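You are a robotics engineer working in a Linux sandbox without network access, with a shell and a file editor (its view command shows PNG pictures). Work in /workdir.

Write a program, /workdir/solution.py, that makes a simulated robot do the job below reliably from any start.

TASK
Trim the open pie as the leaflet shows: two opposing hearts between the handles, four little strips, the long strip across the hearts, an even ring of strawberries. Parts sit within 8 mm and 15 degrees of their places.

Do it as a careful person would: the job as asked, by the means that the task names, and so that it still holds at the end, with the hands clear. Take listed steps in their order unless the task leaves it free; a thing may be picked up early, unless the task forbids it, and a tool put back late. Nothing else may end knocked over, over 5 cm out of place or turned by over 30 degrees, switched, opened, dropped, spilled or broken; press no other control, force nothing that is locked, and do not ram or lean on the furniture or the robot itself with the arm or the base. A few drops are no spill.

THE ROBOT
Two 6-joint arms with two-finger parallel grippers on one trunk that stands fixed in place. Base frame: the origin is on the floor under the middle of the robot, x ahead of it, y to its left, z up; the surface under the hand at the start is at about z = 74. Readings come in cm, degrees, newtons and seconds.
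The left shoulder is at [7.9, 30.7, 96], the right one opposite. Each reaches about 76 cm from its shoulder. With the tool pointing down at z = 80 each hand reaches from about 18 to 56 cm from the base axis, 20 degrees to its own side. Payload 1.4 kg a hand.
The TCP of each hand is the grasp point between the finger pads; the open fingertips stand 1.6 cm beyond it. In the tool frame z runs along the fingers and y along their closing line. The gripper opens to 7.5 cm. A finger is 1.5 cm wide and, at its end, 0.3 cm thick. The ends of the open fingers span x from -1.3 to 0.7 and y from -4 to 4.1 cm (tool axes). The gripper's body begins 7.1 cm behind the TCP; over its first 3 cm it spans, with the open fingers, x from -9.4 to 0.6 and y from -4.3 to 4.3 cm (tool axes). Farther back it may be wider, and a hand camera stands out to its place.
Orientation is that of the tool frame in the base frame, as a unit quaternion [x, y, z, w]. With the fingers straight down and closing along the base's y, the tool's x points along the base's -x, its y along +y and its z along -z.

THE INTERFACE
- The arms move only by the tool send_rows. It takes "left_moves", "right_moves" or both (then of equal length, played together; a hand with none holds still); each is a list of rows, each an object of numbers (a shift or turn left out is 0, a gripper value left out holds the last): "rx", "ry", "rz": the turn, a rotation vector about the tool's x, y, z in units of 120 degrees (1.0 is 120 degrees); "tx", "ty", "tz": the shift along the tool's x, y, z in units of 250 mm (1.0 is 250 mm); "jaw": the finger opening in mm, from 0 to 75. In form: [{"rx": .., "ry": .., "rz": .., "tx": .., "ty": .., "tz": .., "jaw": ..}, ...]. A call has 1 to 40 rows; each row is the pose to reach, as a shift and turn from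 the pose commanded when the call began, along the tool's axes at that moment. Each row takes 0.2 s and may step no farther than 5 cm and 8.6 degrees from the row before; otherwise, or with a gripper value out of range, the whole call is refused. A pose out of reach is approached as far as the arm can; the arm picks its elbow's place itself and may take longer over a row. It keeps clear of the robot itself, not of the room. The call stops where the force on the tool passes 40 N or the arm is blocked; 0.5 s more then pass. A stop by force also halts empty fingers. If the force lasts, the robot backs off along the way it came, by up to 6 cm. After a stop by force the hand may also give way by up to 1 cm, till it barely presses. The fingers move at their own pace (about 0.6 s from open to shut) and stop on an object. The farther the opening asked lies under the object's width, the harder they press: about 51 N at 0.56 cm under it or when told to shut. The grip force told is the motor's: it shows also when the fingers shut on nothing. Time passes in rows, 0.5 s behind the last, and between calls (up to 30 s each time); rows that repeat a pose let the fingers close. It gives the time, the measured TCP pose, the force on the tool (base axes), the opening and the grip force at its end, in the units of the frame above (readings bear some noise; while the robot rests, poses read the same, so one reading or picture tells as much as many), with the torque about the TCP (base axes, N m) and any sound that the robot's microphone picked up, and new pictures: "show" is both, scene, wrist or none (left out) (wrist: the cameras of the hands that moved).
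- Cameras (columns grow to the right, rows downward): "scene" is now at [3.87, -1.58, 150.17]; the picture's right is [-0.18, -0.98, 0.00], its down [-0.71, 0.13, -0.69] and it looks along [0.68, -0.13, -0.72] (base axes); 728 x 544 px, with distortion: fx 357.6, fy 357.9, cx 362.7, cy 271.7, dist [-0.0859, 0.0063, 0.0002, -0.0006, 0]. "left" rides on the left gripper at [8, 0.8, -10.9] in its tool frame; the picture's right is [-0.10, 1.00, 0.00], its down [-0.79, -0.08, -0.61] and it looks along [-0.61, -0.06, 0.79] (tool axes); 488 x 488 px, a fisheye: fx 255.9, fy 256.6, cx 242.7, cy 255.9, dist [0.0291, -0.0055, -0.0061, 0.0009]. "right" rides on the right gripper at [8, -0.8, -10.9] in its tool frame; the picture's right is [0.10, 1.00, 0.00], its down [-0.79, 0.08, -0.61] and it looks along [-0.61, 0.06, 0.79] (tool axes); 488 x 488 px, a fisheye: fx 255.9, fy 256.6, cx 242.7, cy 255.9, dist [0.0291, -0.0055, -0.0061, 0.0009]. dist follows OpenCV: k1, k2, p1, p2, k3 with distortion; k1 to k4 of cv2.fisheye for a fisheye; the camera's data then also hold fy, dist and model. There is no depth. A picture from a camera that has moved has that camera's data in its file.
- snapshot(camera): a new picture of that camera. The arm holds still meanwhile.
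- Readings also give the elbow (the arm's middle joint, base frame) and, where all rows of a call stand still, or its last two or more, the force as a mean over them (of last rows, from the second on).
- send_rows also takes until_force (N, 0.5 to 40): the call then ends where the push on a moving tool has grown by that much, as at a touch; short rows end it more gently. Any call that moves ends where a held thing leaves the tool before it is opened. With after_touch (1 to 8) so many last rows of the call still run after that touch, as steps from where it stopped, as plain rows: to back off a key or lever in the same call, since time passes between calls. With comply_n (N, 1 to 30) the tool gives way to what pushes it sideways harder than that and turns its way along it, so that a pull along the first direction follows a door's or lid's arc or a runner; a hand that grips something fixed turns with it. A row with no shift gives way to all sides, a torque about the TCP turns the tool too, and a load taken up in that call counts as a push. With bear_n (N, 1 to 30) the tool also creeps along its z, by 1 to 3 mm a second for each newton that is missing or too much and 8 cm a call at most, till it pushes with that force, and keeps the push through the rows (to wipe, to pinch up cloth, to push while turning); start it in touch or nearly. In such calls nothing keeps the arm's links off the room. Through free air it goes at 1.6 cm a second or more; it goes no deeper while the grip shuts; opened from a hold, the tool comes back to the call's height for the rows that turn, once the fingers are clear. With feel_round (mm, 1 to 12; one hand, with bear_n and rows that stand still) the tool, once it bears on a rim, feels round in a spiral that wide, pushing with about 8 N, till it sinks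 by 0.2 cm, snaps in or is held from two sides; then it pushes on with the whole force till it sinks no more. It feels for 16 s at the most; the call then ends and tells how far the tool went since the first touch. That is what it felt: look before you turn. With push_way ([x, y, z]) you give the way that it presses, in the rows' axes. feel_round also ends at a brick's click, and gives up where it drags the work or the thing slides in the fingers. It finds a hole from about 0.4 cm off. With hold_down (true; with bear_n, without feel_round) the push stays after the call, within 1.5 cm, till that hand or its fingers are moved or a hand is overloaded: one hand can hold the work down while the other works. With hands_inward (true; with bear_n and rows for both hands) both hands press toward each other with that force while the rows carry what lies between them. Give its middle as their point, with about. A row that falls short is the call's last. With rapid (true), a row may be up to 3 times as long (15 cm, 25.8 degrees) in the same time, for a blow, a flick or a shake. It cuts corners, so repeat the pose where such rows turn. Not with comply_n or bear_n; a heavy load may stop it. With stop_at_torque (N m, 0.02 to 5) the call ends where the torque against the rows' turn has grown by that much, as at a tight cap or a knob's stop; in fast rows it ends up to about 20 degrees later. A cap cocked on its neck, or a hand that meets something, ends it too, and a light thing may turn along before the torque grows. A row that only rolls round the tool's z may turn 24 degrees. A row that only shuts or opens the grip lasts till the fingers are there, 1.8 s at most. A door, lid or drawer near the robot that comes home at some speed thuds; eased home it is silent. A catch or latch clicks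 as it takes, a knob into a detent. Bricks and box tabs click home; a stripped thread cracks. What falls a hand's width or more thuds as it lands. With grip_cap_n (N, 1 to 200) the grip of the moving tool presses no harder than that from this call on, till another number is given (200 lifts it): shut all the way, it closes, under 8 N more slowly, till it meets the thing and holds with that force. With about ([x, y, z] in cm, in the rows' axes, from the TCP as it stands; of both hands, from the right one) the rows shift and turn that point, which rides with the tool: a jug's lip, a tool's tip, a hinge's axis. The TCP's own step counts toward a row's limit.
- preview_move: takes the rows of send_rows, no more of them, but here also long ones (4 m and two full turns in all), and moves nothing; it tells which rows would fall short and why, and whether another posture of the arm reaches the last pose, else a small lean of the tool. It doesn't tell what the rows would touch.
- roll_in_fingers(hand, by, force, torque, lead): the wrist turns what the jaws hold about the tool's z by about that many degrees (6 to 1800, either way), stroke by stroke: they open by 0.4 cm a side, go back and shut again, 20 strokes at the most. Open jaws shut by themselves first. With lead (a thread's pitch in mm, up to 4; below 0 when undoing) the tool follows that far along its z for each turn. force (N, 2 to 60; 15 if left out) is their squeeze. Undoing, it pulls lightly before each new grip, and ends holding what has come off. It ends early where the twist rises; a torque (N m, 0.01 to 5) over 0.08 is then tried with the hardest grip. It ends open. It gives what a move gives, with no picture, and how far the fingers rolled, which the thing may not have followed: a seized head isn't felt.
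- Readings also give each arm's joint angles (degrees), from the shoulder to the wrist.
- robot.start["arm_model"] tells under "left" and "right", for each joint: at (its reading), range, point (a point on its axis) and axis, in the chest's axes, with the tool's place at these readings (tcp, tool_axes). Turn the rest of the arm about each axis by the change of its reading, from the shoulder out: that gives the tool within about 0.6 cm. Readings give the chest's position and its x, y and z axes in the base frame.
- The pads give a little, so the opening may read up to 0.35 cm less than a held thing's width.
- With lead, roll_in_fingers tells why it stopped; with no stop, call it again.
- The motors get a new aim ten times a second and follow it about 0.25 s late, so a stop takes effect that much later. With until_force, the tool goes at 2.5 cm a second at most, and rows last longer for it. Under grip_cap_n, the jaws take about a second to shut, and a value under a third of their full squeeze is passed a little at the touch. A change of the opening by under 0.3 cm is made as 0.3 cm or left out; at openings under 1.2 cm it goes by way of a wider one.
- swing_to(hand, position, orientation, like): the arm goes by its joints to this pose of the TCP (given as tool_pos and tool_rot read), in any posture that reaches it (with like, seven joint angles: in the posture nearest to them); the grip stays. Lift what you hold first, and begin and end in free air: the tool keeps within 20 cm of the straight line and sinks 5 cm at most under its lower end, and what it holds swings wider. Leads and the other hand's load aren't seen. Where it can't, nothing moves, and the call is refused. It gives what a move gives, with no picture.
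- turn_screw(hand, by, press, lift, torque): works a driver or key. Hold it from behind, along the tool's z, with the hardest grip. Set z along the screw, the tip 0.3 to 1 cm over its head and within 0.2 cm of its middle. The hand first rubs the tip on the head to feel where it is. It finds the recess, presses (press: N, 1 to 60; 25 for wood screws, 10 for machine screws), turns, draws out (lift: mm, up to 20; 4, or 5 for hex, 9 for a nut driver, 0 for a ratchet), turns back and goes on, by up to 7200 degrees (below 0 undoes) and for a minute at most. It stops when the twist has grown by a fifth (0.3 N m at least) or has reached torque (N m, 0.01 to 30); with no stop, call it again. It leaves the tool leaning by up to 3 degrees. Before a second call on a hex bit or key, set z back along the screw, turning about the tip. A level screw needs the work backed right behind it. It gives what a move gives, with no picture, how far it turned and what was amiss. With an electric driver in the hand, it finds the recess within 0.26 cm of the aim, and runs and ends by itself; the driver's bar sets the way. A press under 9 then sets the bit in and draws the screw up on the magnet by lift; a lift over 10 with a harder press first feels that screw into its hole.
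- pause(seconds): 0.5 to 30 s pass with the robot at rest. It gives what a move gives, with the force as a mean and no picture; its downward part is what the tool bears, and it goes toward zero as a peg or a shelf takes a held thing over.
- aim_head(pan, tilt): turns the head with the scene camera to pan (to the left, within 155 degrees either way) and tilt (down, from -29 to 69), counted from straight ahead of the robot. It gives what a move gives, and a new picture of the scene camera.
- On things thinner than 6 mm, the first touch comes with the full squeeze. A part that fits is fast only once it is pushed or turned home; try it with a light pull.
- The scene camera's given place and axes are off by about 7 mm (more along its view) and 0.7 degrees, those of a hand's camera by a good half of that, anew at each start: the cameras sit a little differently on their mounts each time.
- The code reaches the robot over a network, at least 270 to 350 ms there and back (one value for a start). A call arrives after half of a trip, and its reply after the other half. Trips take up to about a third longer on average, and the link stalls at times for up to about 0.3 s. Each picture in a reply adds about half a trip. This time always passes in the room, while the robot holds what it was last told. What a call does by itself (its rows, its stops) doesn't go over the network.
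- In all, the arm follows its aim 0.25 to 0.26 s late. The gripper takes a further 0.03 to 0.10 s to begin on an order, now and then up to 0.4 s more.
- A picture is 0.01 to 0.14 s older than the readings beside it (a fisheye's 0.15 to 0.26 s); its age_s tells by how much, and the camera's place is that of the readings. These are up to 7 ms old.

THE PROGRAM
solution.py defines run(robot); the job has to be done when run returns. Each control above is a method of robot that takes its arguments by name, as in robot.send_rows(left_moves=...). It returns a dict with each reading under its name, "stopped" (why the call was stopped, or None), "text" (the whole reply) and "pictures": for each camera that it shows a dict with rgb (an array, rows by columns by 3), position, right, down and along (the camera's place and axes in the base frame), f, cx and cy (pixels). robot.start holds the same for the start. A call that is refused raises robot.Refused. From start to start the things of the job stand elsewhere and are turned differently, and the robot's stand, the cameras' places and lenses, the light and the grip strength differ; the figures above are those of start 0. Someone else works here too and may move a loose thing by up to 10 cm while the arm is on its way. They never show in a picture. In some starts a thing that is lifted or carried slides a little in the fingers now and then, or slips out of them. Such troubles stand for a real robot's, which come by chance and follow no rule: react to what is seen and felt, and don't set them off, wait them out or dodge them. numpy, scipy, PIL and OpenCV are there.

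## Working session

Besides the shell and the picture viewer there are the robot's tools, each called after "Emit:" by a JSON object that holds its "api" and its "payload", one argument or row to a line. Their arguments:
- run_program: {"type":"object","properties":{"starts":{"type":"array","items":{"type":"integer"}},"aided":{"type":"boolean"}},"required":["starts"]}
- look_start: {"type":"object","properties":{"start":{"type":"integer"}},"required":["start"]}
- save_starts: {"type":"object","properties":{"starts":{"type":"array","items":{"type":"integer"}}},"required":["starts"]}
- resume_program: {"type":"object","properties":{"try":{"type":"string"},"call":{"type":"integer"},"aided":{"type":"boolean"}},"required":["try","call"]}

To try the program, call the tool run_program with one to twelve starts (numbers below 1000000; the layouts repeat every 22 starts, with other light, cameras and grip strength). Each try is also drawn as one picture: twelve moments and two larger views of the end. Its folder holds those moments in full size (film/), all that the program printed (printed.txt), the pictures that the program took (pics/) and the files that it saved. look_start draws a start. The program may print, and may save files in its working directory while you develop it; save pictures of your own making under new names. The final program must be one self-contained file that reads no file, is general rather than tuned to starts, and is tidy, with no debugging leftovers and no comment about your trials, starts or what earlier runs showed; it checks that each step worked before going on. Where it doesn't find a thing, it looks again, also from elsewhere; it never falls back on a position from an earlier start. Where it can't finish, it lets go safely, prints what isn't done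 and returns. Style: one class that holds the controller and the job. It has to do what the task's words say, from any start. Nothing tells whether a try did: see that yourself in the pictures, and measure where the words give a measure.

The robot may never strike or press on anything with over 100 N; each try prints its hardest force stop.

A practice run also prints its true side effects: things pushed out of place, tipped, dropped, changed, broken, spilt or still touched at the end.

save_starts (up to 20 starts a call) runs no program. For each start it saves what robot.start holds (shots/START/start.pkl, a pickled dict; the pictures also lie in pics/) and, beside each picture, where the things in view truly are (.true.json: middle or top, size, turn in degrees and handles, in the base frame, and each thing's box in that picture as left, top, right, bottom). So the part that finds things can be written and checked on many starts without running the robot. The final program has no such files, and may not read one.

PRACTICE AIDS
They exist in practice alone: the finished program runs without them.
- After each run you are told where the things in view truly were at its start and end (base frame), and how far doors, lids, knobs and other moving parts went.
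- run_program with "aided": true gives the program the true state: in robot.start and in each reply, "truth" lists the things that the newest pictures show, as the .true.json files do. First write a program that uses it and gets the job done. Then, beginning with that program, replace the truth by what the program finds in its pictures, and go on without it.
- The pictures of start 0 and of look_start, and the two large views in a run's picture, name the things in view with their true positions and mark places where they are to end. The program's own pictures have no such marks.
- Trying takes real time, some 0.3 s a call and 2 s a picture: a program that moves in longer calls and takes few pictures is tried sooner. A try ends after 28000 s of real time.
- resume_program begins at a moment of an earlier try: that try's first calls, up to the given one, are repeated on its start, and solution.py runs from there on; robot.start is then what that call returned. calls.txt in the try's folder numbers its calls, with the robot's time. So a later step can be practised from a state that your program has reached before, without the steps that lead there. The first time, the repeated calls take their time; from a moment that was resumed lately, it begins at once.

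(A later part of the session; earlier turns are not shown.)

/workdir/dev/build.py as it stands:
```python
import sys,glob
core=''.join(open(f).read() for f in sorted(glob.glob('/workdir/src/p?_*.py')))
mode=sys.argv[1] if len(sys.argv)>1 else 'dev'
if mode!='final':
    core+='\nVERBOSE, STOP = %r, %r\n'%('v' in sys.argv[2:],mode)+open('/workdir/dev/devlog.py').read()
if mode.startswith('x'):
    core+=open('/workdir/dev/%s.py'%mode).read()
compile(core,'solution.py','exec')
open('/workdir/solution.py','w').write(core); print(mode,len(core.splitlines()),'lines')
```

```bash
cd /workdir && grep -n -i "ghost\|search\|[-+]little_strip3\|STOPPED\|Trouble" runs/069_start504/log.txt | cut -c1-190 | head -30; echo; grep -n -i "ghost\|search\|[-+]little_strip3\|STOPPED\|Trouble" runs/069_start53/log.txt | cut -c1-190 | head; cat tmp/chk051.py | cut -c1-220 | head -50; cat tmp/wide.py
```

```text
1:  3   4.2    look scene  2.5s cam [ 0.12  0.39 -0.16  0.85 -0.57  0.63] seen 17 pie +pie +heart0 +heart1 +little_strip2 +little_strip3 +little_strip4 +little_strip5 +long_strip6 +berry7 +b
32: 18  78.8 GHOST set
126:Trouble: a heart is not where it was
201:242 652.7 SEARCH little_strip3
202:245 662.0    look scene  0.4s cam [-0.07  0.1   0.05  0.04  0.04 -0.06] seen 17 pie +little_strip3

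1:  3   4.8    look scene  2.1s cam [ 0.07  0.46 -1.    0.91 -0.25  0.4 ] seen 17 pie +pie +heart0 +heart1 +little_strip2 +little_strip3 +little_strip4 +little_strip5 +long_strip6 +berry7 +b
32: 19  81.6 GHOST set
108:128 357.8 STOPPED stopped in row 2 (left hand): the held thing left the tool; the commanded pose is now the measured one
179:219 596.3 SEARCH little_strip3
180:221 603.6    look scene  0.1s cam [-0.08  0.09  0.08  0.03  0.06 -0.04] seen 17 pie +little_strip3
import numpy as np
# hearts(2), little(4), long(1): x,y,yaw ; berries(9): x,y
D={
212:("59.9 -7.9 90 60.0 -2.1 -88 55.2 -2.2 -119 55.2 -7.7 119 64.7 -7.7 -119 64.6 -2.0 118 60.0 -4.9 -90","51.5 -7.6 68.6 -2.1 60.0 4.2 54.4 2.0 65.4 2.3 65.5 -12.2 54.9 -12.2 68.6 -7.6 60.1 -13.8"),
213:("59.7 -8.1 92 59.4 -2.1 -87 54.7 -2.5 63 54.8 -8.2 -59 64.3 -2.3 -59 64.5 -7.7 -117 59.6 -5.3 -88","50.8 -2.6 67.8 -1.9 51.3 -8.2 54.2 2.0 59.5 3.9 68.2 -7.4 59.8 -14.0 64.7 2.5 54.5 -12.5"),
214:("59.9 -18.1 91 60.0 -12.4 -89 55.2 -12.5 62 55.1 -18.0 -60 64.7 -12.4 -60 64.7 -17.9 -118 59.6 -15.2 90","51.5 -18.0 51.5 -12.5 68.7 -17.8 59.7 -6.2 65.5 -22.1 54.6 -7.8 68.6 -12.2 54.8 -22.5 60.0 -24.2"),
215:("60.0 -2.2 -89 59.9 -7.8 91 55.1 -2.4 -117 55.2 -7.7 -60 64.7 -2.1 -60 65.0 -7.6 -118 59.9 -4.9 -89","65.3 -12.1 60.2 -14.0 59.8 4.1 68.7 -2.0 54.8 -12.2 65.0 2.3 51.5 -2.4 55.0 2.1 52.0 -7.9"),
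216:("60.1 2.4 -90 59.9 -3.3 90 55.2 -3.0 -62 55.3 2.7 -120 64.8 -2.9 -120 65.0 2.2 119 59.9 -0.3 -91","65.5 7.0 51.3 -2.8 65.4 -7.6 68.6 -3.0 51.8 2.4 60.2 8.9 54.6 -7.4 68.2 2.0 59.9 -9.1"),
217:("59.8 -8.2 90 59.9 -2.3 -90 54.9 -2.6 -118 54.9 -8.1 119 64.5 -8.0 -118 64.6 -2.5 -61 59.8 -5.2 -90","59.9 -14.1 59.7 4.0 54.7 -12.5 51.2 -2.4 65.0 -12.6 68.6 -2.5 65.0 1.8 54.5 1.9 51.5 -8.2"),
218:("59.5 -12.1 -90 59.5 -17.9 91 54.5 -12.4 -119 54.7 -17.9 -60 64.2 -12.3 -60 64.2 -17.7 -118 59.4 -15.1 91","64.9 -22.3 68.1 -12.0 59.6 -24.0 59.5 -6.2 68.0 -17.8 54.3 -22.1 64.7 -7.5 51.0 -17.7 54.1 -7.8"),
219:("60.0 -2.2 -89 60.2 -8.1 92 55.2 -2.5 62 55.1 -8.1 -59 65.0 -2.4 -60 64.7 -7.7 62 59.9 -5.0 -89","51.6 -8.1 68.6 -7.6 51.8 -2.6 54.9 2.0 64.9 2.2 60.3 -14.1 65.5 -12.2 68.5 -2.1 54.9 -12.6"),
220:("59.5 -18.2 91 59.8 -12.7 -90 54.7 -12.7 -120 54.8 -18.2 -61 64.5 -12.7 -61 64.4 -18.2 -118 59.7 -15.4 90","54.7 -22.8 64.8 -8.2 51.2 -18.3 68.3 -12.5 65.2 -23.0 59.7 -24.3 59.7 -6.5 51.1 -12.8 68.4 -18.2"),
221:("59.7 -12.3 -90 59.7 -18.3 91 54.8 -12.6 -119 54.8 -18.0 -61 64.5 -18.0 61 64.6 -12.7 118 59.6 -15.3 -90","51.1 -17.9 54.3 -7.7 64.8 -22.5 54.2 -22.5 65.1 -7.8 59.7 -6.0 59.6 -24.1 68.2 -18.1 51.2 -12.2"),
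230:("64.0 -13.7 85 64.7 -7.8 -94 59.3 -13.0 114 59.9 -7.5 -125 68.8 -13.9 55 69.6 -8.4 113 64.3 -10.7 -97","55.6 -12.6 59.8 -3.0 58.6 -17.2 70.2 -3.9 68.8 -18.5 65.4 -2.0 63.3 -19.9 72.4 -14.5 73.3 -8.8"),
231:("65.0 -2.0 -88 65.1 -7.8 91 60.1 -2.4 -117 60.4 -7.7 -59 69.6 -2.1 -60 69.9 -7.6 63 64.9 -5.1 -88","65.3 -13.8 56.2 -7.6 73.3 -1.7 56.2 -2.4 60.0 -12.2 73.6 -7.3 70.1 2.4 59.2 2.4 64.9 4.1"),
}
from scipy.optimize import least_squares
des=[(-2.9,0,0),(2.9,0,180)]+[(2.75*u,4.87*v,-29*u*v) for u in(-1,1) for v in(-1,1)]+[(0,0,0)]+[(9*np.cos(a),9*np.sin(a),0) for a in np.arange(10)*np.pi/5]
des=np.array(des,float)
for s,(a,b) in D.items():
    a=np.array(a.split(),float).reshape(-1,3); b=np.array(b.split(),float).reshape(-1,2)
    P=np.vstack([a[:,:2],b])
    def place(p):
        c,sn=np.cos(np.radians(p[2])),np.sin(np.radians(p[2])); return des[:,:2]@np.array([[c,sn],[-sn,c]])+p[:2]
    p=np.r_[a[6,:2],-90.]; idx=np.argmin(np.linalg.norm(P[:,None]-place(p),axis=-1),1)
    p=least_squares(lambda p:(P-place(p)[idx]).ravel(),p).x
    e=np.linalg.norm(P-place(p)[idx],axis=1)
    ang=[((a[i,2]-p[2]-des[idx[i],2])+m/2)%m-m/2 for i,m in enumerate([360,360]+[180]*5)]
    miss=[i for i in range(17) if i not in idx]
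    print(s,'fit',p.round(1),'distinct',len(set(idx)),'max pastry %.2f berry %.2f ang %.1f'%(e[:7].max(),e[7:].max(),np.abs(ang).max()),'unlisted place',place(p)[miss].round(1))
import sys,glob,json,cv2,numpy as np
run=sys.argv[1]; tiles=[]
for d in sorted(glob.glob(f'runs/{run}_start*')):
    f=sorted((p for p in glob.glob(d+'/pics/*.png') if 'scene' not in p),key=lambda p:int(p.split('/')[-1].split('_')[0]))[-1]
    im=cv2.imread(f); b,g,r=[im[...,k].astype(int) for k in range(3)]
    m=((r>1.8*g)&(r>1.8*b)&(r>45)).astype(np.uint8); m=cv2.morphologyEx(m,cv2.MORPH_CLOSE,np.ones((15,15),np.uint8))
    n,l,st,c=cv2.connectedComponentsWithStats(m); k=1+np.argmax([st[i,4]/(1+np.hypot(*(c[i]-[244,200]))/60) for i in range(1,n)])
    x,y=c[k]; t=cv2.getRectSubPix(im,(380,300),(float(x),float(y))); t=cv2.resize(t,(450,360),interpolation=cv2.INTER_CUBIC)
    cv2.putText(t,d[-3:],(5,22),0,0.8,(0,255,255),2); tiles.append(t)
cv2.imwrite(f'tmp/wide_{run}.png',np.vstack([np.hstack(tiles[i:i+4]) for i in range(0,12,4)]))
```

View /workdir/runs/069_start504/film.png

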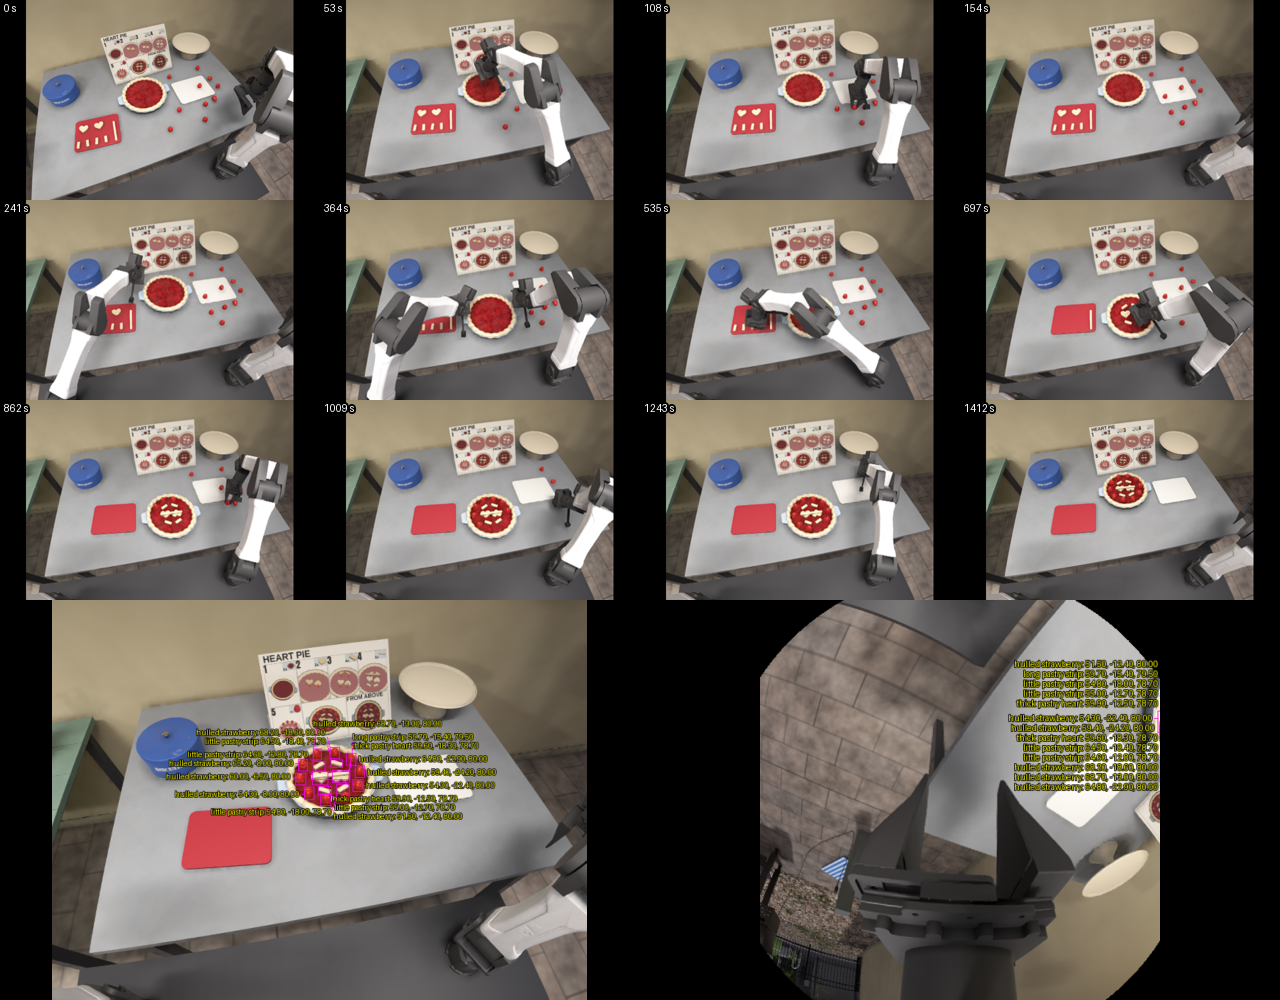

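```bash
cd /workdir && python dev/build.py final && python - <<'E'
import ast,re,collections
s=open('solution.py').read(); t=ast.parse(s)
print('long lines',[(i+1,len(l)) for i,l in enumerate(s.splitlines()) if len(l)>120])
names=collections.Counter(re.findall(r'[A-Za-z_]\w*',s))
defs=[n.name for n in ast.walk(t) if isinstance(n,(ast.FunctionDef,ast.ClassDef))]+[n.id for n in ast.walk(t) if isinstance(n,ast.Name) and isinstance(n.ctx,ast.Store)]+[a.arg for n in ast.walk(t) if isinstance(n,ast.arguments) for a in n.args]
print('unused',sorted({d for d in defs if names[d]<2}))
print('io',re.findall(r'\bopen\(|pickle|imwrite|imread|truth|time\.',s))
E
cp solution.py tmp/final_070.py; rm -rf tmp/src_070; cp -r src tmp/src_070; md5sum solution.py; diff tmp/final_067.py solution.py
```

```text
final 1718 lines
long lines []
unused []
io []
d1db3b30da51c8f843812747667ec17e  solution.py
568c568,569
<         image = cv2.GaussianBlur(np.asarray(picture["rgb"], np.float32), (0, 0), 0.8)
---
>         raw = np.asarray(picture["rgb"], np.float32)
>         image = cv2.GaussianBlur(raw, (0, 0), 0.8)
590a592
>             "glare": np.clip((raw[..., 1] - 235) / 15, 0, 1),  # what is overexposed has no colour left
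623c625
<             return [(*filling_outline(eye), ["filling"], 0.08), (*handles_outline(eye), ["blue"], 0.06)]
---
>             return [(*filling_outline(eye), ["filling"], 0.08), (*handles_outline(eye), ["blue", "glare"], 0.06)]
633c635
<         return [(points[real], normals[real], ["pale", "cream"], 0.035)]
---
>         return [(points[real], normals[real], ["pale", "cream", "glare"], 0.035)]
804c806,808
<         mask = view.fields["red" if kind in ("berry", "pie") else "cream"] > 0.55
---
>         mask = view.fields["cream" if kind in PINCHES else "red"] > 0.55
>         if kind in PINCHES and view.camera == "scene":
>             mask |= view.fields["glare"] > 0.55
815a820
>         farthest = 40.0 if kind in PINCHES and view.camera != "scene" else np.inf
829c834,835
<                 area = stats[label, cv2.CC_STAT_AREA] * (length(spot - camera[:3, 3]) / view.lens["f"]) ** 2
---
>                 distance = length(spot - camera[:3, 3])
>                 area = stats[label, cv2.CC_STAT_AREA] * (distance / view.lens["f"]) ** 2
832c838,839
<                 if least < area < most and not (is_crust or is_board) and min(self.reaches(spot)) < 81:
---
>                 is_near = distance < farthest and min(self.reaches(spot)) < 81
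>                 if least < area < most and is_near and not (is_crust or is_board):
1656a1664,1673
>     def look_again(self, kind):
>         """No part of a kind can be taken: look at them closely, forget those that do not show, and search anew."""
>         stuck, looks = [part for part in self.resting() if part.kind == kind and part.place is None], self.looks
>         self.look_closely(stuck)
>         for part in stuck:
>             if part.seen <= looks and not part.lost and not self.is_on_pie(part):
>                 part.origin, part.lost = None, True
>         self.unclutter(stuck)
>         self.search()
> 
1671,1674c1688
<                 stuck = [part for part in self.resting() if part.kind == DESIGN[places[0]][0] and part.place is None]
<                 self.look_closely(stuck)
<                 self.unclutter(stuck)
<                 self.search()
---
>                 self.look_again(DESIGN[places[0]][0])
```

Emit:
{"api": "run_program", "payload": {
  "starts": [511,512,513,514,515,516,517,518,519,520,521]
}}

```text
start 511: the program ran to its end; ended at 1017 s after 391 calls; force stops 0; side effects: none; picture: runs/070_start511/film.png
truly, at the start (base frame, cm): thick pastry heart middle [48.6, 7.5, 75.2], turned 11.0 degrees; thick pastry heart middle [44.6, -1.0, 75.2], turned 46.0 degrees; little pastry strip middle [39.4, 11.7, 75.2], turned -13.0 degrees; little pastry strip middle [38.7, 7.1, 75.2], turned -5.0 degrees; little pastry strip middle [37.9, 2.4, 75.2], turned -13.0 degrees; little pastry strip middle [37.1, -2.2, 75.2], turned -5.0 degrees; long pastry strip middle [38.7, -9.3, 75.2], turned -13.0 degrees; hulled strawberry middle [55.0, -69.5, 76.5], turned -40.0 degrees; hulled strawberry middle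 [64.1, -60.5, 75.7], turned 109.0 degrees; hulled strawberry middle [26.5, -46.2, 75.7], turned -25.0 degrees; hulled strawberry middle [44.4, -78.7, 75.7], turned 143.0 degrees; hulled strawberry middle [64.6, -77.1, 75.7], turned -73.0 degrees; hulled strawberry middle [73.1, -50.6, 75.7], turned -103.0 degrees; hulled strawberry middle [24.9, -59.4, 75.7], turned 127.0 degrees; hulled strawberry middle [56.2, -60.9, 76.5], turned -114.0 degrees; hulled strawberry middle [37.7, -39.3, 75.7], turned 112.0 degrees
truly, at the end (base frame, cm): thick pastry heart middle [56.1, -33.0, 78.7], turned 90.0 degrees; thick pastry heart middle [56.0, -27.1, 78.7], turned -91.0 degrees; little pastry strip middle [51.0, -32.9, 78.7], turned -61.0 degrees; little pastry strip middle [50.9, -27.4, 78.7], turned -119.0 degrees; little pastry strip middle [60.8, -32.9, 78.7], turned -119.0 degrees; little pastry strip middle [60.6, -27.4, 78.7], turned -60.0 degrees; long pastry strip middle [56.0, -29.8, 79.5], turned -90.0 degrees; hulled strawberry middle [50.3, -22.5, 80.0], turned -25.0 degrees; hulled strawberry middle [50.8, -37.2, 80.0], turned 167.0 degrees; hulled strawberry middle [61.4, -37.3, 80.0], turned 80.0 degrees; hulled strawberry middle [56.0, -38.8, 80.0], turned -112.0 degrees; hulled strawberry middle [47.5, -32.8, 80.0], turned -13.0 degrees; hulled strawberry middle [47.3, -27.1, 80.0], turned -120.0 degrees; hulled strawberry middle [61.2, -22.6, 80.0], turned -158.0 degrees; hulled strawberry middle [64.7, -32.7, 80.0], turned -68.0 degrees; hulled strawberry middle [64.6, -27.1, 80.0], turned -157.0 degrees
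Trouble: the hand fell short of its aim
Trouble: a berry did not come nearer
The pie is trimmed.

start 512: the program ran to its end; ended at 1184 s after 451 calls; force stops 0; side effects: none; picture: runs/070_start512/film.png
truly, at the start (base frame, cm): thick pastry heart middle [57.4, 37.6, 75.2], turned -157.0 degrees; thick pastry heart middle [58.3, 28.4, 75.2], turned -87.0 degrees; little pastry strip middle [50.6, 39.9, 75.2], turned -9.0 degrees; little pastry strip middle [50.2, 35.2, 75.2], turned -1.0 degrees; little pastry strip middle [48.2, 32.1, 75.2], turned 0.0 degrees; little pastry strip middle [49.4, 25.9, 75.2], turned -1.0 degrees; long pastry strip middle [52.6, 20.6, 75.2], turned -3.0 degrees; hulled strawberry middle [53.9, -52.8, 75.7], turned 118.0 degrees; hulled strawberry middle [30.2, -37.5, 75.7], turned 61.0 degrees; hulled strawberry middle [32.5, -18.3, 75.7], turned -9.0 degrees; hulled strawberry middle [52.4, -42.4, 76.5], turned 147.0 degrees; hulled strawberry middle [76.8, -32.5, 75.7], turned -138.0 degrees; hulled strawberry middle [77.5, -26.8, 75.7], turned -138.0 degrees; hulled strawberry middle [65.1, -27.6, 76.5], turned -54.0 degrees; hulled strawberry middle [39.9, -19.5, 75.7], turned -160.0 degrees; hulled strawberry middle [71.1, -36.5, 75.7], turned 151.0 degrees
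truly, at the end (base frame, cm): thick pastry heart middle [59.9, -8.1, 78.7], turned 93.0 degrees; thick pastry heart middle [59.8, -2.3, 78.7], turned -86.0 degrees; little pastry strip middle [64.5, -2.4, 78.7], turned -59.0 degrees; little pastry strip middle [54.5, -2.6, 78.7], turned -116.0 degrees; little pastry strip middle [54.9, -7.9, 78.7], turned -58.0 degrees; little pastry strip middle [64.5, -7.5, 78.7], turned 64.0 degrees; long pastry strip middle [59.8, -5.1, 79.5], turned -88.0 degrees; hulled strawberry middle [54.9, -12.7, 80.0], turned -179.0 degrees; hulled strawberry middle [60.1, -14.1, 80.0], turned -12.0 degrees; hulled strawberry middle [64.8, 2.7, 80.0], turned -8.0 degrees; hulled strawberry middle [68.5, -7.5, 80.0], turned -180.0 degrees; hulled strawberry middle [51.0, -2.6, 80.0], turned -164.0 degrees; hulled strawberry middle [51.3, -8.4, 80.0], turned -121.0 degrees; hulled strawberry middle [68.0, -1.9, 80.0], turned -66.0 degrees; hulled strawberry middle [65.3, -12.2, 80.0], turned 113.0 degrees; hulled strawberry middle [54.2, 1.9, 80.0], turned 109.0 degrees
Trouble: stopped in row 6 (right hand): the arm was blocked (hand on something outside); the commanded pose is now the measured one
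Trouble: a berry is not where it was
Trouble: a berry is not where it was
The pie is trimmed.

start 513: the program ran to its end; ended at 1197 s after 434 calls; force stops 0; side effects: none; picture: runs/070_start513/film.png
truly, at the start (base frame, cm): thick pastry heart middle [57.1, 29.7, 75.2], turned -47.0 degrees; thick pastry heart middle [54.3, 22.6, 75.2], turned -88.0 degrees; little pastry strip middle [46.9, 34.4, 75.2], turned -10.0 degrees; little pastry strip middle [46.4, 29.7, 75.2], turned -2.0 degrees; little pastry strip middle [44.6, 25.4, 75.2], turned 141.0 degrees; little pastry strip middle [45.3, 20.4, 75.2], turned -2.0 degrees; long pastry strip middle [48.4, 15.0, 75.2], turned -4.0 degrees; hulled strawberry middle [67.3, -51.7, 75.7], turned 14.0 degrees; hulled strawberry middle [77.7, -37.9, 75.7], turned -135.0 degrees; hulled strawberry middle [32.0, -52.6, 75.7], turned 6.0 degrees; hulled strawberry middle [74.4, -29.2, 75.7], turned 15.0 degrees; hulled strawberry middle [41.2, -51.6, 75.7], turned -8.0 degrees; hulled strawberry middle [57.6, -61.3, 75.7], turned -56.0 degrees; hulled strawberry middle [58.5, -30.0, 76.5], turned 92.0 degrees; hulled strawberry middle [49.4, -49.9, 76.5], turned 47.0 degrees; hulled strawberry middle [54.1, -35.7, 76.5], turned -156.0 degrees
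truly, at the end (base frame, cm): thick pastry heart middle [59.4, -7.1, 78.7], turned -85.0 degrees; thick pastry heart middle [59.8, -13.0, 78.7], turned 93.0 degrees; little pastry strip middle [54.7, -7.5, 78.7], turned -116.0 degrees; little pastry strip middle [55.0, -13.1, 78.7], turned -58.0 degrees; little pastry strip middle [64.8, -12.5, 78.7], turned 64.0 degrees; little pastry strip middle [64.5, -7.0, 78.7], turned -58.0 degrees; long pastry strip middle [59.8, -10.0, 79.5], turned -87.0 degrees; hulled strawberry middle [54.1, -3.1, 80.0], turned 2.0 degrees; hulled strawberry middle [51.6, -13.5, 80.0], turned -160.0 degrees; hulled strawberry middle [64.5, -2.4, 80.0], turned 142.0 degrees; hulled strawberry middle [50.9, -7.9, 80.0], turned -12.0 degrees; hulled strawberry middle [65.4, -17.1, 80.0], turned -35.0 degrees; hulled strawberry middle [54.9, -17.6, 80.0], turned 8.0 degrees; hulled strawberry middle [59.3, -1.0, 80.0], turned -55.0 degrees; hulled strawberry middle [59.9, -19.1, 80.0], turned 63.0 degrees; hulled strawberry middle [68.1, -6.7, 80.0], turned -93.0 degrees
The pie is trimmed.

start 514: the program ran to its end; ended at 790 s after 300 calls; force stops 0; side effects: none; picture: runs/070_start514/film.png
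truly, at the start (base frame, cm): thick pastry heart middle [43.6, 2.8, 75.2], turned -124.0 degrees; thick pastry heart middle [39.9, -4.7, 75.2], turned -108.0 degrees; little pastry strip middle [37.6, 9.9, 75.2], turned -103.0 degrees; little pastry strip middle [34.8, 4.6, 75.2], turned -22.0 degrees; little pastry strip middle [32.8, 0.4, 75.2], turned -30.0 degrees; little pastry strip middle [30.7, -3.8, 75.2], turned -22.0 degrees; long pastry strip middle [31.8, -9.9, 75.2], turned -24.0 degrees; hulled strawberry middle [34.7, -44.8, 75.7], turned 77.0 degrees; hulled strawberry middle [33.6, -80.8, 75.7], turned 85.0 degrees; hulled strawberry middle [55.4, -54.4, 76.5], turned -61.0 degrees; hulled strawberry middle [26.7, -59.6, 75.7], turned -106.0 degrees; hulled strawberry middle [28.2, -34.6, 75.7], turned 51.0 degrees; hulled strawberry middle [61.2, -58.8, 75.7], turned 133.0 degrees; hulled strawberry middle [53.6, -74.5, 76.5], turned -28.0 degrees; hulled strawberry middle [28.8, -66.3, 75.7], turned 119.0 degrees; hulled strawberry middle [39.2, -57.8, 76.5], turned -96.0 degrees
truly, at the end (base frame, cm): thick pastry heart middle [50.9, -37.9, 78.7], turned 90.0 degrees; thick pastry heart middle [51.0, -32.2, 78.7], turned -90.0 degrees; little pastry strip middle [46.2, -37.8, 78.7], turned 117.0 degrees; little pastry strip middle [46.2, -32.3, 78.7], turned -119.0 degrees; little pastry strip middle [55.7, -37.9, 78.7], turned -118.0 degrees; little pastry strip middle [55.8, -32.4, 78.7], turned -60.0 degrees; long pastry strip middle [50.9, -34.9, 79.5], turned -90.0 degrees; hulled strawberry middle [56.3, -27.7, 80.0], turned -135.0 degrees; hulled strawberry middle [45.8, -27.7, 80.0], turned 114.0 degrees; hulled strawberry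 middle [59.6, -32.2, 80.0], turned -17.0 degrees; hulled strawberry middle [56.3, -42.4, 80.0], turned -122.0 degrees; hulled strawberry middle [51.0, -25.9, 80.0], turned -160.0 degrees; hulled strawberry middle [45.9, -42.3, 80.0], turned -166.0 degrees; hulled strawberry middle [42.4, -37.6, 80.0], turned 46.0 degrees; hulled strawberry middle [50.9, -44.1, 80.0], turned 74.0 degrees; hulled strawberry middle [59.9, -38.1, 80.0], turned -111.0 degrees
The pie is trimmed.

start 515: the program ran to its end; ended at 1256 s after 472 calls; force stops 0; side effects: none; picture: runs/070_start515/film.png
truly, at the start (base frame, cm): thick pastry heart middle [62.0, 24.7, 75.2], turned -44.0 degrees; thick pastry heart middle [60.8, 15.6, 75.2], turned -79.0 degrees; little pastry strip middle [51.5, 25.9, 75.2], turned -1.0 degrees; little pastry strip middle [51.8, 21.3, 75.2], turned 7.0 degrees; little pastry strip middle [52.1, 16.6, 75.2], turned -1.0 degrees; little pastry strip middle [52.4, 11.9, 75.2], turned 7.0 degrees; long pastry strip middle [56.3, 7.1, 75.2], turned 5.0 degrees; hulled strawberry middle [51.6, -46.4, 76.5], turned -52.0 degrees; hulled strawberry middle [40.9, -40.5, 75.7], turned -170.0 degrees; hulled strawberry middle [38.1, -20.7, 75.7], turned 27.0 degrees; hulled strawberry middle [71.2, -55.3, 75.7], turned 48.0 degrees; hulled strawberry middle [79.3, -40.0, 75.7], turned -17.0 degrees; hulled strawberry middle [40.9, -29.6, 75.7], turned -18.0 degrees; hulled strawberry middle [61.3, -56.4, 76.5], turned -58.0 degrees; hulled strawberry middle [37.6, -58.4, 75.7], turned -76.0 degrees; hulled strawberry middle [43.5, -51.6, 75.2], turned -84.0 degrees
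truly, at the end (base frame, cm): thick pastry heart middle [60.0, -11.9, 78.7], turned -85.0 degrees; thick pastry heart middle [60.1, -17.6, 78.7], turned 92.0 degrees; little pastry strip middle [54.9, -12.3, 78.7], turned 63.0 degrees; little pastry strip middle [55.1, -17.8, 78.7], turned -59.0 degrees; little pastry strip middle [64.8, -12.0, 78.7], turned -59.0 degrees; little pastry strip middle [64.9, -17.5, 78.7], turned 63.0 degrees; long pastry strip middle [59.9, -14.9, 79.5], turned -88.0 degrees; hulled strawberry middle [65.0, -7.2, 80.0], turned 53.0 degrees; hulled strawberry middle [68.6, -17.4, 80.0], turned -170.0 degrees; hulled strawberry middle [68.5, -11.6, 80.0], turned 59.0 degrees; hulled strawberry middle [54.7, -7.9, 80.0], turned 35.0 degrees; hulled strawberry middle [51.3, -12.2, 80.0], turned -28.0 degrees; hulled strawberry middle [65.5, -22.0, 80.0], turned -91.0 degrees; hulled strawberry middle [54.9, -22.1, 80.0], turned 3.0 degrees; hulled strawberry middle [60.4, -23.9, 80.0], turned -106.0 degrees; hulled strawberry middle [51.5, -17.8, 80.0], turned 120.0 degrees
The pie is trimmed.

start 516: the program ran to its end; ended at 1528 s after 585 calls; force stops 0; side effects: none; picture: runs/070_start516/film.png
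truly, at the start (base frame, cm): thick pastry heart middle [55.4, 30.2, 75.2], turned -78.0 degrees; thick pastry heart middle [58.4, 22.4, 75.2], turned -62.0 degrees; little pastry strip middle [44.6, 30.6, 75.2], turned -54.0 degrees; little pastry strip middle [46.2, 25.2, 75.2], turned -75.0 degrees; little pastry strip middle [49.7, 20.8, 75.2], turned 16.0 degrees; little pastry strip middle [51.4, 16.3, 75.2], turned 24.0 degrees; long pastry strip middle [56.5, 12.9, 75.2], turned 22.0 degrees; hulled strawberry middle [75.5, -51.5, 75.7], turned 89.0 degrees; hulled strawberry middle [59.7, -60.2, 75.7], turned -48.0 degrees; hulled strawberry middle [78.3, -35.3, 75.7], turned 171.0 degrees; hulled strawberry middle [44.2, -39.7, 75.7], turned 23.0 degrees; hulled strawberry middle [43.9, -47.0, 75.7], turned 147.0 degrees; hulled strawberry middle [49.8, -6.4, 75.7], turned 87.0 degrees; hulled strawberry middle [65.5, -32.2, 76.5], turned 72.0 degrees; hulled strawberry middle [39.3, -21.3, 75.7], turned 168.0 degrees; hulled strawberry middle [46.7, -14.3, 75.7], turned 18.0 degrees
truly, at the end (base frame, cm): thick pastry heart middle [64.6, -13.5, 78.7], turned 86.0 degrees; thick pastry heart middle [64.9, -7.7, 78.7], turned -94.0 degrees; little pastry strip middle [59.7, -13.1, 78.7], turned -65.0 degrees; little pastry strip middle [60.0, -7.4, 78.7], turned -123.0 degrees; little pastry strip middle [69.3, -13.8, 78.7], turned 57.0 degrees; little pastry strip middle [69.9, -8.3, 78.7], turned -65.0 degrees; long pastry strip middle [64.7, -10.6, 79.5], turned -94.0 degrees; hulled strawberry middle [56.0, -12.6, 80.0], turned 131.0 degrees; hulled strawberry middle [60.1, -2.9, 80.0], turned -51.0 degrees; hulled strawberry middle [56.3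, -7.1, 80.0], turned 136.0 degrees; hulled strawberry middle [73.0, -14.0, 80.0], turned -43.0 degrees; hulled strawberry middle [65.3, -1.4, 80.0], turned -82.0 degrees; hulled strawberry middle [69.5, -18.1, 80.0], turned -127.0 degrees; hulled strawberry middle [64.1, -19.4, 80.0], turned 127.0 degrees; hulled strawberry middle [70.5, -3.5, 80.0], turned -122.0 degrees; hulled strawberry middle [73.4, -8.5, 80.0], turned 12.0 degrees
Trouble: stopped in row 8 (left hand): the arm was blocked (hand on something outside); the commanded pose is now the measured one
The pie is trimmed.

start 517: the program ran to its end; ended at 1433 s after 530 calls; force stops 0; side effects: none; picture: runs/070_start517/film.png
truly, at the start (base frame, cm): thick pastry heart middle [54.9, 36.0, 75.2], turned -93.0 degrees; thick pastry heart middle [55.7, 27.7, 75.2], turned -77.0 degrees; little pastry strip middle [46.1, 37.7, 75.2], turned 1.0 degrees; little pastry strip middle [46.5, 33.1, 75.2], turned 9.0 degrees; little pastry strip middle [46.9, 28.4, 75.2], turned 1.0 degrees; little pastry strip middle [47.3, 23.7, 75.2], turned 9.0 degrees; long pastry strip middle [51.4, 19.0, 75.2], turned 7.0 degrees; hulled strawberry middle [39.1, -42.9, 75.7], turned -18.0 degrees; hulled strawberry middle [77.0, -25.7, 75.7], turned -34.0 degrees; hulled strawberry middle [54.9, -35.2, 76.5], turned 167.0 degrees; hulled strawberry middle [69.7, -52.0, 75.2], turned 163.0 degrees; hulled strawberry middle [66.8, -32.5, 76.5], turned 36.0 degrees; hulled strawberry middle [55.5, -25.5, 76.5], turned -131.0 degrees; hulled strawberry middle [47.0, -40.6, 75.7], turned 65.0 degrees; hulled strawberry middle [78.6, -32.0, 75.7], turned 24.0 degrees; hulled strawberry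 middle [59.1, -53.1, 75.7], turned 180.0 degrees
truly, at the end (base frame, cm): thick pastry heart middle [64.7, -8.0, 78.7], turned 88.0 degrees; thick pastry heart middle [64.8, -2.2, 78.7], turned -92.0 degrees; little pastry strip middle [59.7, -7.6, 78.7], turned 116.0 degrees; little pastry strip middle [59.9, -2.2, 78.7], turned 59.0 degrees; little pastry strip middle [69.4, -8.1, 78.7], turned -121.0 degrees; little pastry strip middle [69.5, -2.6, 78.7], turned 118.0 degrees; long pastry strip middle [64.6, -5.3, 79.5], turned -92.0 degrees; hulled strawberry middle [59.7, 2.5, 80.0], turned 123.0 degrees; hulled strawberry middle [59.3, -12.0, 80.0], turned 5.0 degrees; hulled strawberry middle [73.2, -8.2, 80.0], turned -151.0 degrees; hulled strawberry middle [56.1, -7.5, 80.0], turned 85.0 degrees; hulled strawberry middle [64.3, -13.9, 80.0], turned 93.0 degrees; hulled strawberry middle [73.4, -2.7, 80.0], turned -89.0 degrees; hulled strawberry middle [69.7, -12.5, 80.0], turned 1.0 degrees; hulled strawberry middle [56.1, -2.1, 80.0], turned 7.0 degrees; hulled strawberry middle [65.1, 4.0, 80.0], turned -108.0 degrees
Trouble: a berry is not where it was
The pie is trimmed.

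start 518: the program ran to its end; ended at 1273 s after 472 calls; force stops 0; side effects: none; picture: runs/070_start518/film.png
truly, at the start (base frame, cm): thick pastry heart middle [52.5, 33.5, 75.2], turned -122.0 degrees; thick pastry heart middle [49.1, 25.9, 75.2], turned -106.0 degrees; little pastry strip middle [48.1, 40.2, 75.2], turned -60.0 degrees; little pastry strip middle [43.7, 35.1, 75.2], turned -20.0 degrees; little pastry strip middle [41.8, 30.8, 75.2], turned -28.0 degrees; little pastry strip middle [39.9, 26.5, 75.2], turned -20.0 degrees; long pastry strip middle [41.1, 20.5, 75.2], turned -22.0 degrees; hulled strawberry middle [68.9, -47.6, 76.5], turned 151.0 degrees; hulled strawberry middle [65.9, -56.5, 75.2], turned -165.0 degrees; hulled strawberry middle [39.8, -19.0, 75.7], turned -18.0 degrees; hulled strawberry middle [67.4, -25.0, 75.7], turned -125.0 degrees; hulled strawberry middle [58.7, -28.5, 76.5], turned 166.0 degrees; hulled strawberry middle [35.2, -51.1, 75.7], turned 21.0 degrees; hulled strawberry middle [64.3, -43.5, 76.5], turned -96.0 degrees; hulled strawberry middle [49.4, -53.6, 75.2], turned -82.0 degrees; hulled strawberry middle [44.1, -46.4, 75.7], turned -2.0 degrees
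truly, at the end (base frame, cm): thick pastry heart middle [59.5, -8.5, 78.7], turned 89.0 degrees; thick pastry heart middle [59.7, -2.7, 78.7], turned -90.0 degrees; little pastry strip middle [54.9, -7.9, 78.7], turned -62.0 degrees; little pastry strip middle [54.9, -2.6, 78.7], turned -120.0 degrees; little pastry strip middle [64.5, -8.4, 78.7], turned -120.0 degrees; little pastry strip middle [64.6, -2.8, 78.7], turned -62.0 degrees; long pastry strip middle [59.7, -5.6, 79.5], turned -91.0 degrees; hulled strawberry middle [54.5, -12.5, 80.0], turned -166.0 degrees; hulled strawberry middle [51.1, -8.1, 80.0], turned -15.0 degrees; hulled strawberry middle [65.0, 1.4, 80.0], turned 118.0 degrees; hulled strawberry middle [54.7, 1.8, 80.0], turned -171.0 degrees; hulled strawberry middle [68.2, -8.6, 80.0], turned -152.0 degrees; hulled strawberry middle [59.8, 3.5, 80.0], turned 169.0 degrees; hulled strawberry middle [59.3, -14.4, 80.0], turned -22.0 degrees; hulled strawberry middle [51.0, -2.6, 80.0], turned -42.0 degrees; hulled strawberry middle [64.8, -13.0, 80.0], turned -63.0 degrees
Trouble: a heart is not where it was
The pie is trimmed.

start 519: the program ran to its end; ended at 1396 s after 517 calls; force stops 0; side effects: none; picture: runs/070_start519/film.png
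truly, at the start (base frame, cm): thick pastry heart middle [57.5, 39.9, 75.2], turned -94.0 degrees; thick pastry heart middle [58.1, 31.5, 75.2], turned -78.0 degrees; little pastry strip middle [48.7, 41.8, 75.2], turned 0.0 degrees; little pastry strip middle [49.0, 37.1, 75.2], turned 8.0 degrees; little pastry strip middle [49.3, 32.4, 75.2], turned 0.0 degrees; little pastry strip middle [49.7, 27.7, 75.2], turned 8.0 degrees; long pastry strip middle [53.6, 22.9, 75.2], turned 6.0 degrees; hulled strawberry middle [34.3, -21.3, 75.7], turned 87.0 degrees; hulled strawberry middle [65.0, -53.4, 75.7], turned 149.0 degrees; hulled strawberry middle [60.0, -41.8, 76.5], turned -128.0 degrees; hulled strawberry middle [40.7, -38.0, 75.7], turned -84.0 degrees; hulled strawberry middle [45.9, 4.7, 75.7], turned -76.0 degrees; hulled strawberry middle [47.3, -30.0, 75.7], turned 91.0 degrees; hulled strawberry middle [72.5, -25.8, 76.5], turned 141.0 degrees; hulled strawberry middle [67.6, -32.8, 76.5], turned 159.0 degrees; hulled strawberry middle [47.6, -3.3, 75.7], turned -52.0 degrees
truly, at the end (base frame, cm): thick pastry heart middle [65.2, 3.0, 78.7], turned -90.0 degrees; thick pastry heart middle [65.6, -2.8, 78.7], turned 91.0 degrees; little pastry strip middle [60.6, 2.7, 78.7], turned -118.0 degrees; little pastry strip middle [60.6, -3.0, 78.7], turned -60.0 degrees; little pastry strip middle [70.0, 2.9, 78.7], turned -60.0 degrees; little pastry strip middle [70.3, -2.7, 78.7], turned 62.0 degrees; long pastry strip middle [65.3, -0.1, 79.5], turned -89.0 degrees; hulled strawberry middle [73.9, 2.7, 80.0], turned 103.0 degrees; hulled strawberry middle [56.8, -3.0, 80.0], turned 166.0 degrees; hulled strawberry middle [70.4, 7.5, 80.0],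 turned -100.0 degrees; hulled strawberry middle [65.2, -8.9, 80.0], turned -158.0 degrees; hulled strawberry middle [65.1, 8.8, 80.0], turned 166.0 degrees; hulled strawberry middle [74.0, -2.6, 80.0], turned 106.0 degrees; hulled strawberry middle [56.7, 2.5, 80.0], turned 123.0 degrees; hulled strawberry middle [60.0, 6.9, 80.0], turned 131.0 degrees; hulled strawberry middle [70.7, -7.2, 80.0], turned -126.0 degrees
Trouble: a berry is not where it was
The pie is trimmed.

start 520: the program ran to its end; ended at 1332 s after 520 calls; force stops 0; side effects: none; picture: runs/070_start520/film.png
truly, at the start (base frame, cm): thick pastry heart middle [61.3, 34.9, 75.2], turned -97.0 degrees; thick pastry heart middle [61.5, 26.5, 75.2], turned -81.0 degrees; little pastry strip middle [52.6, 37.2, 75.2], turned -3.0 degrees; little pastry strip middle [52.7, 32.5, 75.2], turned 5.0 degrees; little pastry strip middle [51.7, 26.9, 75.2], turned -19.0 degrees; little pastry strip middle [52.9, 23.1, 75.2], turned 5.0 degrees; long pastry strip middle [56.6, 18.2, 75.2], turned 3.0 degrees; hulled strawberry middle [43.7, -39.0, 75.2], turned -156.0 degrees; hulled strawberry middle [43.0, 10.6, 75.7], turned -75.0 degrees; hulled strawberry middle [62.1, -46.2, 76.5], turned -81.0 degrees; hulled strawberry middle [74.2, -24.6, 75.7], turned 72.0 degrees; hulled strawberry middle [51.5, -44.7, 76.5], turned 15.0 degrees; hulled strawberry middle [34.2, -21.7, 75.7], turned 151.0 degrees; hulled strawberry middle [69.5, -44.3, 75.7], turned 72.0 degrees; hulled strawberry middle [42.0, -24.9, 75.7], turned 76.0 degrees; hulled strawberry middle [39.2, -45.5, 75.7], turned -37.0 degrees
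truly, at the end (base frame, cm): thick pastry heart middle [59.9, -1.8, 78.7], turned -86.0 degrees; thick pastry heart middle [59.9, -7.8, 78.7], turned 92.0 degrees; little pastry strip middle [54.8, -2.1, 78.7], turned -118.0 degrees; little pastry strip middle [55.0, -7.4, 78.7], turned 120.0 degrees; little pastry strip middle [64.7, -2.0, 78.7], turned -60.0 degrees; little pastry strip middle [64.5, -7.4, 78.7], turned 62.0 degrees; long pastry strip middle [59.9, -4.7, 79.5], turned -89.0 degrees; hulled strawberry middle [51.5, -7.7, 80.0], turned -134.0 degrees; hulled strawberry middle [68.6, -2.0, 80.0], turned 167.0 degrees; hulled strawberry middle [54.9, -12.1, 80.0], turned 40.0 degrees; hulled strawberry middle [54.7, 2.2, 80.0], turned 58.0 degrees; hulled strawberry middle [65.1, 2.6, 80.0], turned 17.0 degrees; hulled strawberry middle [65.2, -12.1, 80.0], turned 108.0 degrees; hulled strawberry middle [59.6, 4.1, 80.0], turned 135.0 degrees; hulled strawberry middle [68.5, -7.3, 80.0], turned 3.0 degrees; hulled strawberry middle [60.0, -13.7, 80.0], turned -50.0 degrees
The pie is trimmed.

start 521: the program ran to its end; ended at 1110 s after 421 calls; force stops 0; side effects: none; picture: runs/070_start521/film.png
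truly, at the start (base frame, cm): thick pastry heart middle [53.3, 36.7, 75.2], turned 49.0 degrees; thick pastry heart middle [56.5, 27.9, 75.2], turned -51.0 degrees; little pastry strip middle [45.2, 33.6, 75.2], turned 84.0 degrees; little pastry strip middle [45.9, 28.9, 75.2], turned 35.0 degrees; little pastry strip middle [48.3, 24.8, 75.2], turned 27.0 degrees; little pastry strip middle [52.9, 20.5, 75.2], turned -163.0 degrees; long pastry strip middle [56.3, 18.3, 75.2], turned 33.0 degrees; hulled strawberry middle [71.1, -38.3, 75.7], turned -16.0 degrees; hulled strawberry middle [52.5, -35.0, 76.5], turned 64.0 degrees; hulled strawberry middle [68.9, -48.0, 75.7], turned 145.0 degrees; hulled strawberry middle [69.1, -29.4, 75.7], turned 78.0 degrees; hulled strawberry middle [41.7, -54.9, 75.7], turned 58.0 degrees; hulled strawberry middle [40.3, -26.2, 75.7], turned -120.0 degrees; hulled strawberry middle [31.6, -25.5, 75.7], turned -16.0 degrees; hulled strawberry middle [40.5, -39.1, 75.7], turned 176.0 degrees; hulled strawberry middle [55.8, -54.8, 75.7], turned 97.0 degrees
truly, at the end (base frame, cm): thick pastry heart middle [59.8, -2.3, 78.7], turned -90.0 degrees; thick pastry heart middle [60.0, -8.2, 78.7], turned 90.0 degrees; little pastry strip middle [64.8, -8.2, 78.7], turned 61.0 degrees; little pastry strip middle [54.9, -8.0, 78.7], turned -61.0 degrees; little pastry strip middle [55.1, -2.5, 78.7], turned 60.0 degrees; little pastry strip middle [64.6, -2.6, 78.7], turned -61.0 degrees; long pastry strip middle [59.9, -5.3, 79.5], turned -90.0 degrees; hulled strawberry middle [51.7, -2.6, 80.0], turned -17.0 degrees; hulled strawberry middle [68.6, -7.9, 80.0], turned 108.0 degrees; hulled strawberry middle [51.5, -8.0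, 80.0], turned -170.0 degrees; hulled strawberry middle [54.8, -12.6, 80.0], turned 120.0 degrees; hulled strawberry middle [60.0, -14.1, 80.0], turned 146.0 degrees; hulled strawberry middle [68.5, -2.4, 80.0], turned -105.0 degrees; hulled strawberry middle [65.3, 2.2, 80.0], turned -45.0 degrees; hulled strawberry middle [60.0, 3.8, 80.0], turned -154.0 degrees; hulled strawberry middle [54.8, 2.0, 80.0], turned 96.0 degrees
Trouble: a heart is not where it was
The pie is trimmed.
```

```bash
cd /workdir && python - <<'E'
s=open('tmp/chk051.py').read()
head,tail=s[:s.index('D={')],s[s.index('from scipy'):]
open('tmp/chk_tail.py','w').write(tail)
D='''D={
511:("56.1 -33.0 90 56.0 -27.1 -91 51.0 -32.9 -61 50.9 -27.4 -119 60.8 -32.9 -119 60.6 -27.4 -60 56.0 -29.8 -90","50.3 -22.5 50.8 -37.2 61.4 -37.3 56.0 -38.8 47.5 -32.8 47.3 -27.1 61.2 -22.6 64.7 -32.7 64.6 -27.1"),
512:("59.9 -8.1 93 59.8 -2.3 -86 64.5 -2.4 -59 54.5 -2.6 -116 54.9 -7.9 -58 64.5 -7.5 64 59.8 -5.1 -88","54.9 -12.7 60.1 -14.1 64.8 2.7 68.5 -7.5 51.0 -2.6 51.3 -8.4 68.0 -1.9 65.3 -12.2 54.2 1.9"),
513:("59.4 -7.1 -85 59.8 -13.0 93 54.7 -7.5 -116 55.0 -13.1 -58 64.8 -12.5 64 64.5 -7.0 -58 59.8 -10.0 -87","54.1 -3.1 51.6 -13.5 64.5 -2.4 50.9 -7.9 65.4 -17.1 54.9 -17.6 59.3 -1.0 59.9 -19.1 68.1 -6.7"),
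514:("50.9 -37.9 90 51.0 -32.2 -90 46.2 -37.8 117 46.2 -32.3 -119 55.7 -37.9 -118 55.8 -32.4 -60 50.9 -34.9 -90","56.3 -27.7 45.8 -27.7 59.6 -32.2 56.3 -42.4 51.0 -25.9 45.9 -42.3 42.4 -37.6 50.9 -44.1 59.9 -38.1"),
515:("60.0 -11.9 -85 60.1 -17.6 92 54.9 -12.3 63 55.1 -17.8 -59 64.8 -12.0 -59 64.9 -17.5 63 59.9 -14.9 -88","65.0 -7.2 68.6 -17.4 68.5 -11.6 54.7 -7.9 51.3 -12.2 65.5 -22.0 54.9 -22.1 60.4 -23.9 51.5 -17.8"),
516:("64.6 -13.5 86 64.9 -7.7 -94 59.7 -13.1 -65 60.0 -7.4 -123 69.3 -13.8 57 69.9 -8.3 -65 64.7 -10.6 -94","56.0 -12.6 60.1 -2.9 56.3 -7.1 73.0 -14.0 65.3 -1.4 69.5 -18.1 64.1 -19.4 70.5 -3.5 73.4 -8.5"),
517:("64.7 -8.0 88 64.8 -2.2 -92 59.7 -7.6 116 59.9 -2.2 59 69.4 -8.1 -121 69.5 -2.6 118 64.6 -5.3 -92","59.7 2.5 59.3 -12.0 73.2 -8.2 56.1 -7.5 64.3 -13.9 73.4 -2.7 69.7 -12.5 56.1 -2.1 65.1 4.0"),
518:("59.5 -8.5 89 59.7 -2.7 -90 54.9 -7.9 -62 54.9 -2.6 -120 64.5 -8.4 -120 64.6 -2.8 -62 59.7 -5.6 -91","54.5 -12.5 51.1 -8.1 65.0 1.4 54.7 1.8 68.2 -8.6 59.8 3.5 59.3 -14.4 51.0 -2.6 64.8 -13.0"),
519:("65.2 3.0 -90 65.6 -2.8 91 60.6 2.7 -118 60.6 -3.0 -60 70.0 2.9 -60 70.3 -2.7 62 65.3 -0.1 -89","73.9 2.7 56.8 -3.0 70.4 7.5 65.2 -8.9 65.1 8.8 74.0 -2.6 56.7 2.5 60.0 6.9 70.7 -7.2"),
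520:("59.9 -1.8 -86 59.9 -7.8 92 54.8 -2.1 -118 55.0 -7.4 120 64.7 -2.0 -60 64.5 -7.4 62 59.9 -4.7 -89","51.5 -7.7 68.6 -2.0 54.9 -12.1 54.7 2.2 65.1 2.6 65.2 -12.1 59.6 4.1 68.5 -7.3 60.0 -13.7"),
521:("59.8 -2.3 -90 60.0 -8.2 90 64.8 -8.2 61 54.9 -8.0 -61 55.1 -2.5 60 64.6 -2.6 -61 59.9 -5.3 -90","51.7 -2.6 68.6 -7.9 51.5 -8.0 54.8 -12.6 60.0 -14.1 68.5 -2.4 65.3 2.2 60.0 3.8 54.8 2.0"),
}
'''
open('tmp/chk070.py','w').write(head+D+tail)
w=open('tmp/wide.py').read().replace("cv2.imwrite(f'tmp/wide","tiles+=[0*tiles[0]]*(12-len(tiles))\ncv2.imwrite(f'tmp/wide"); open('tmp/wide.py','w').write(w)
E
python tmp/chk070.py; python tmp/wide.py 070; for s in 511 512 516; do echo == $s; grep -n -i -B2 -A2 "stop\|block" runs/070_start$s/calls.txt | cut -c1-200 | head -12; done
```

```text
511 fit [ 55.9 -30.  -89.5] distinct 16 max pastry 0.29 berry 0.38 ang 1.5 unlisted place [[ 55.9 -21. ]]
512 fit [ 59.7  -5.1 -87.4] distinct 16 max pastry 0.26 berry 0.32 ang 1.4 unlisted place [[59.3  3.9]]
513 fit [ 59.7 -10.1 -86.7] distinct 16 max pastry 0.16 berry 0.34 ang 1.7 unlisted place [[ 68.4 -12.3]]
514 fit [ 51.  -35.  -90.4] distinct 16 max pastry 0.19 berry 0.41 ang 1.6 unlisted place [[ 42.5 -32.2]]
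515 fit [ 60.  -14.8 -88.3] distinct 16 max pastry 0.16 berry 0.30 ang 3.3 unlisted place [[59.7 -5.8]]
516 fit [ 64.7 -10.5 -94.3] distinct 16 max pastry 0.18 berry 0.19 ang 0.3 unlisted place [[ 58.9 -17.4]]
517 fit [ 64.7  -5.1 -92.2] distinct 16 max pastry 0.24 berry 0.23 ang 1.2 unlisted place [[70.3  2. ]]
518 fit [ 59.7  -5.5 -91.4] distinct 16 max pastry 0.30 berry 0.34 ang 1.4 unlisted place [[68.3 -3. ]]
519 fit [ 65.3  -0.  -88.9] distinct 16 max pastry 0.26 berry 0.34 ang 1.1 unlisted place [[60.2 -7.4]]
520 fit [ 59.9  -4.8 -89.2] distinct 16 max pastry 0.30 berry 0.30 ang 3.2 unlisted place [[51.3 -2.1]]
521 fit [ 60.   -5.2 -89.8] distinct 16 max pastry 0.26 berry 0.31 ang 1.2 unlisted place [[ 65.3 -12.5]]
== 511
== 512
== 516
```

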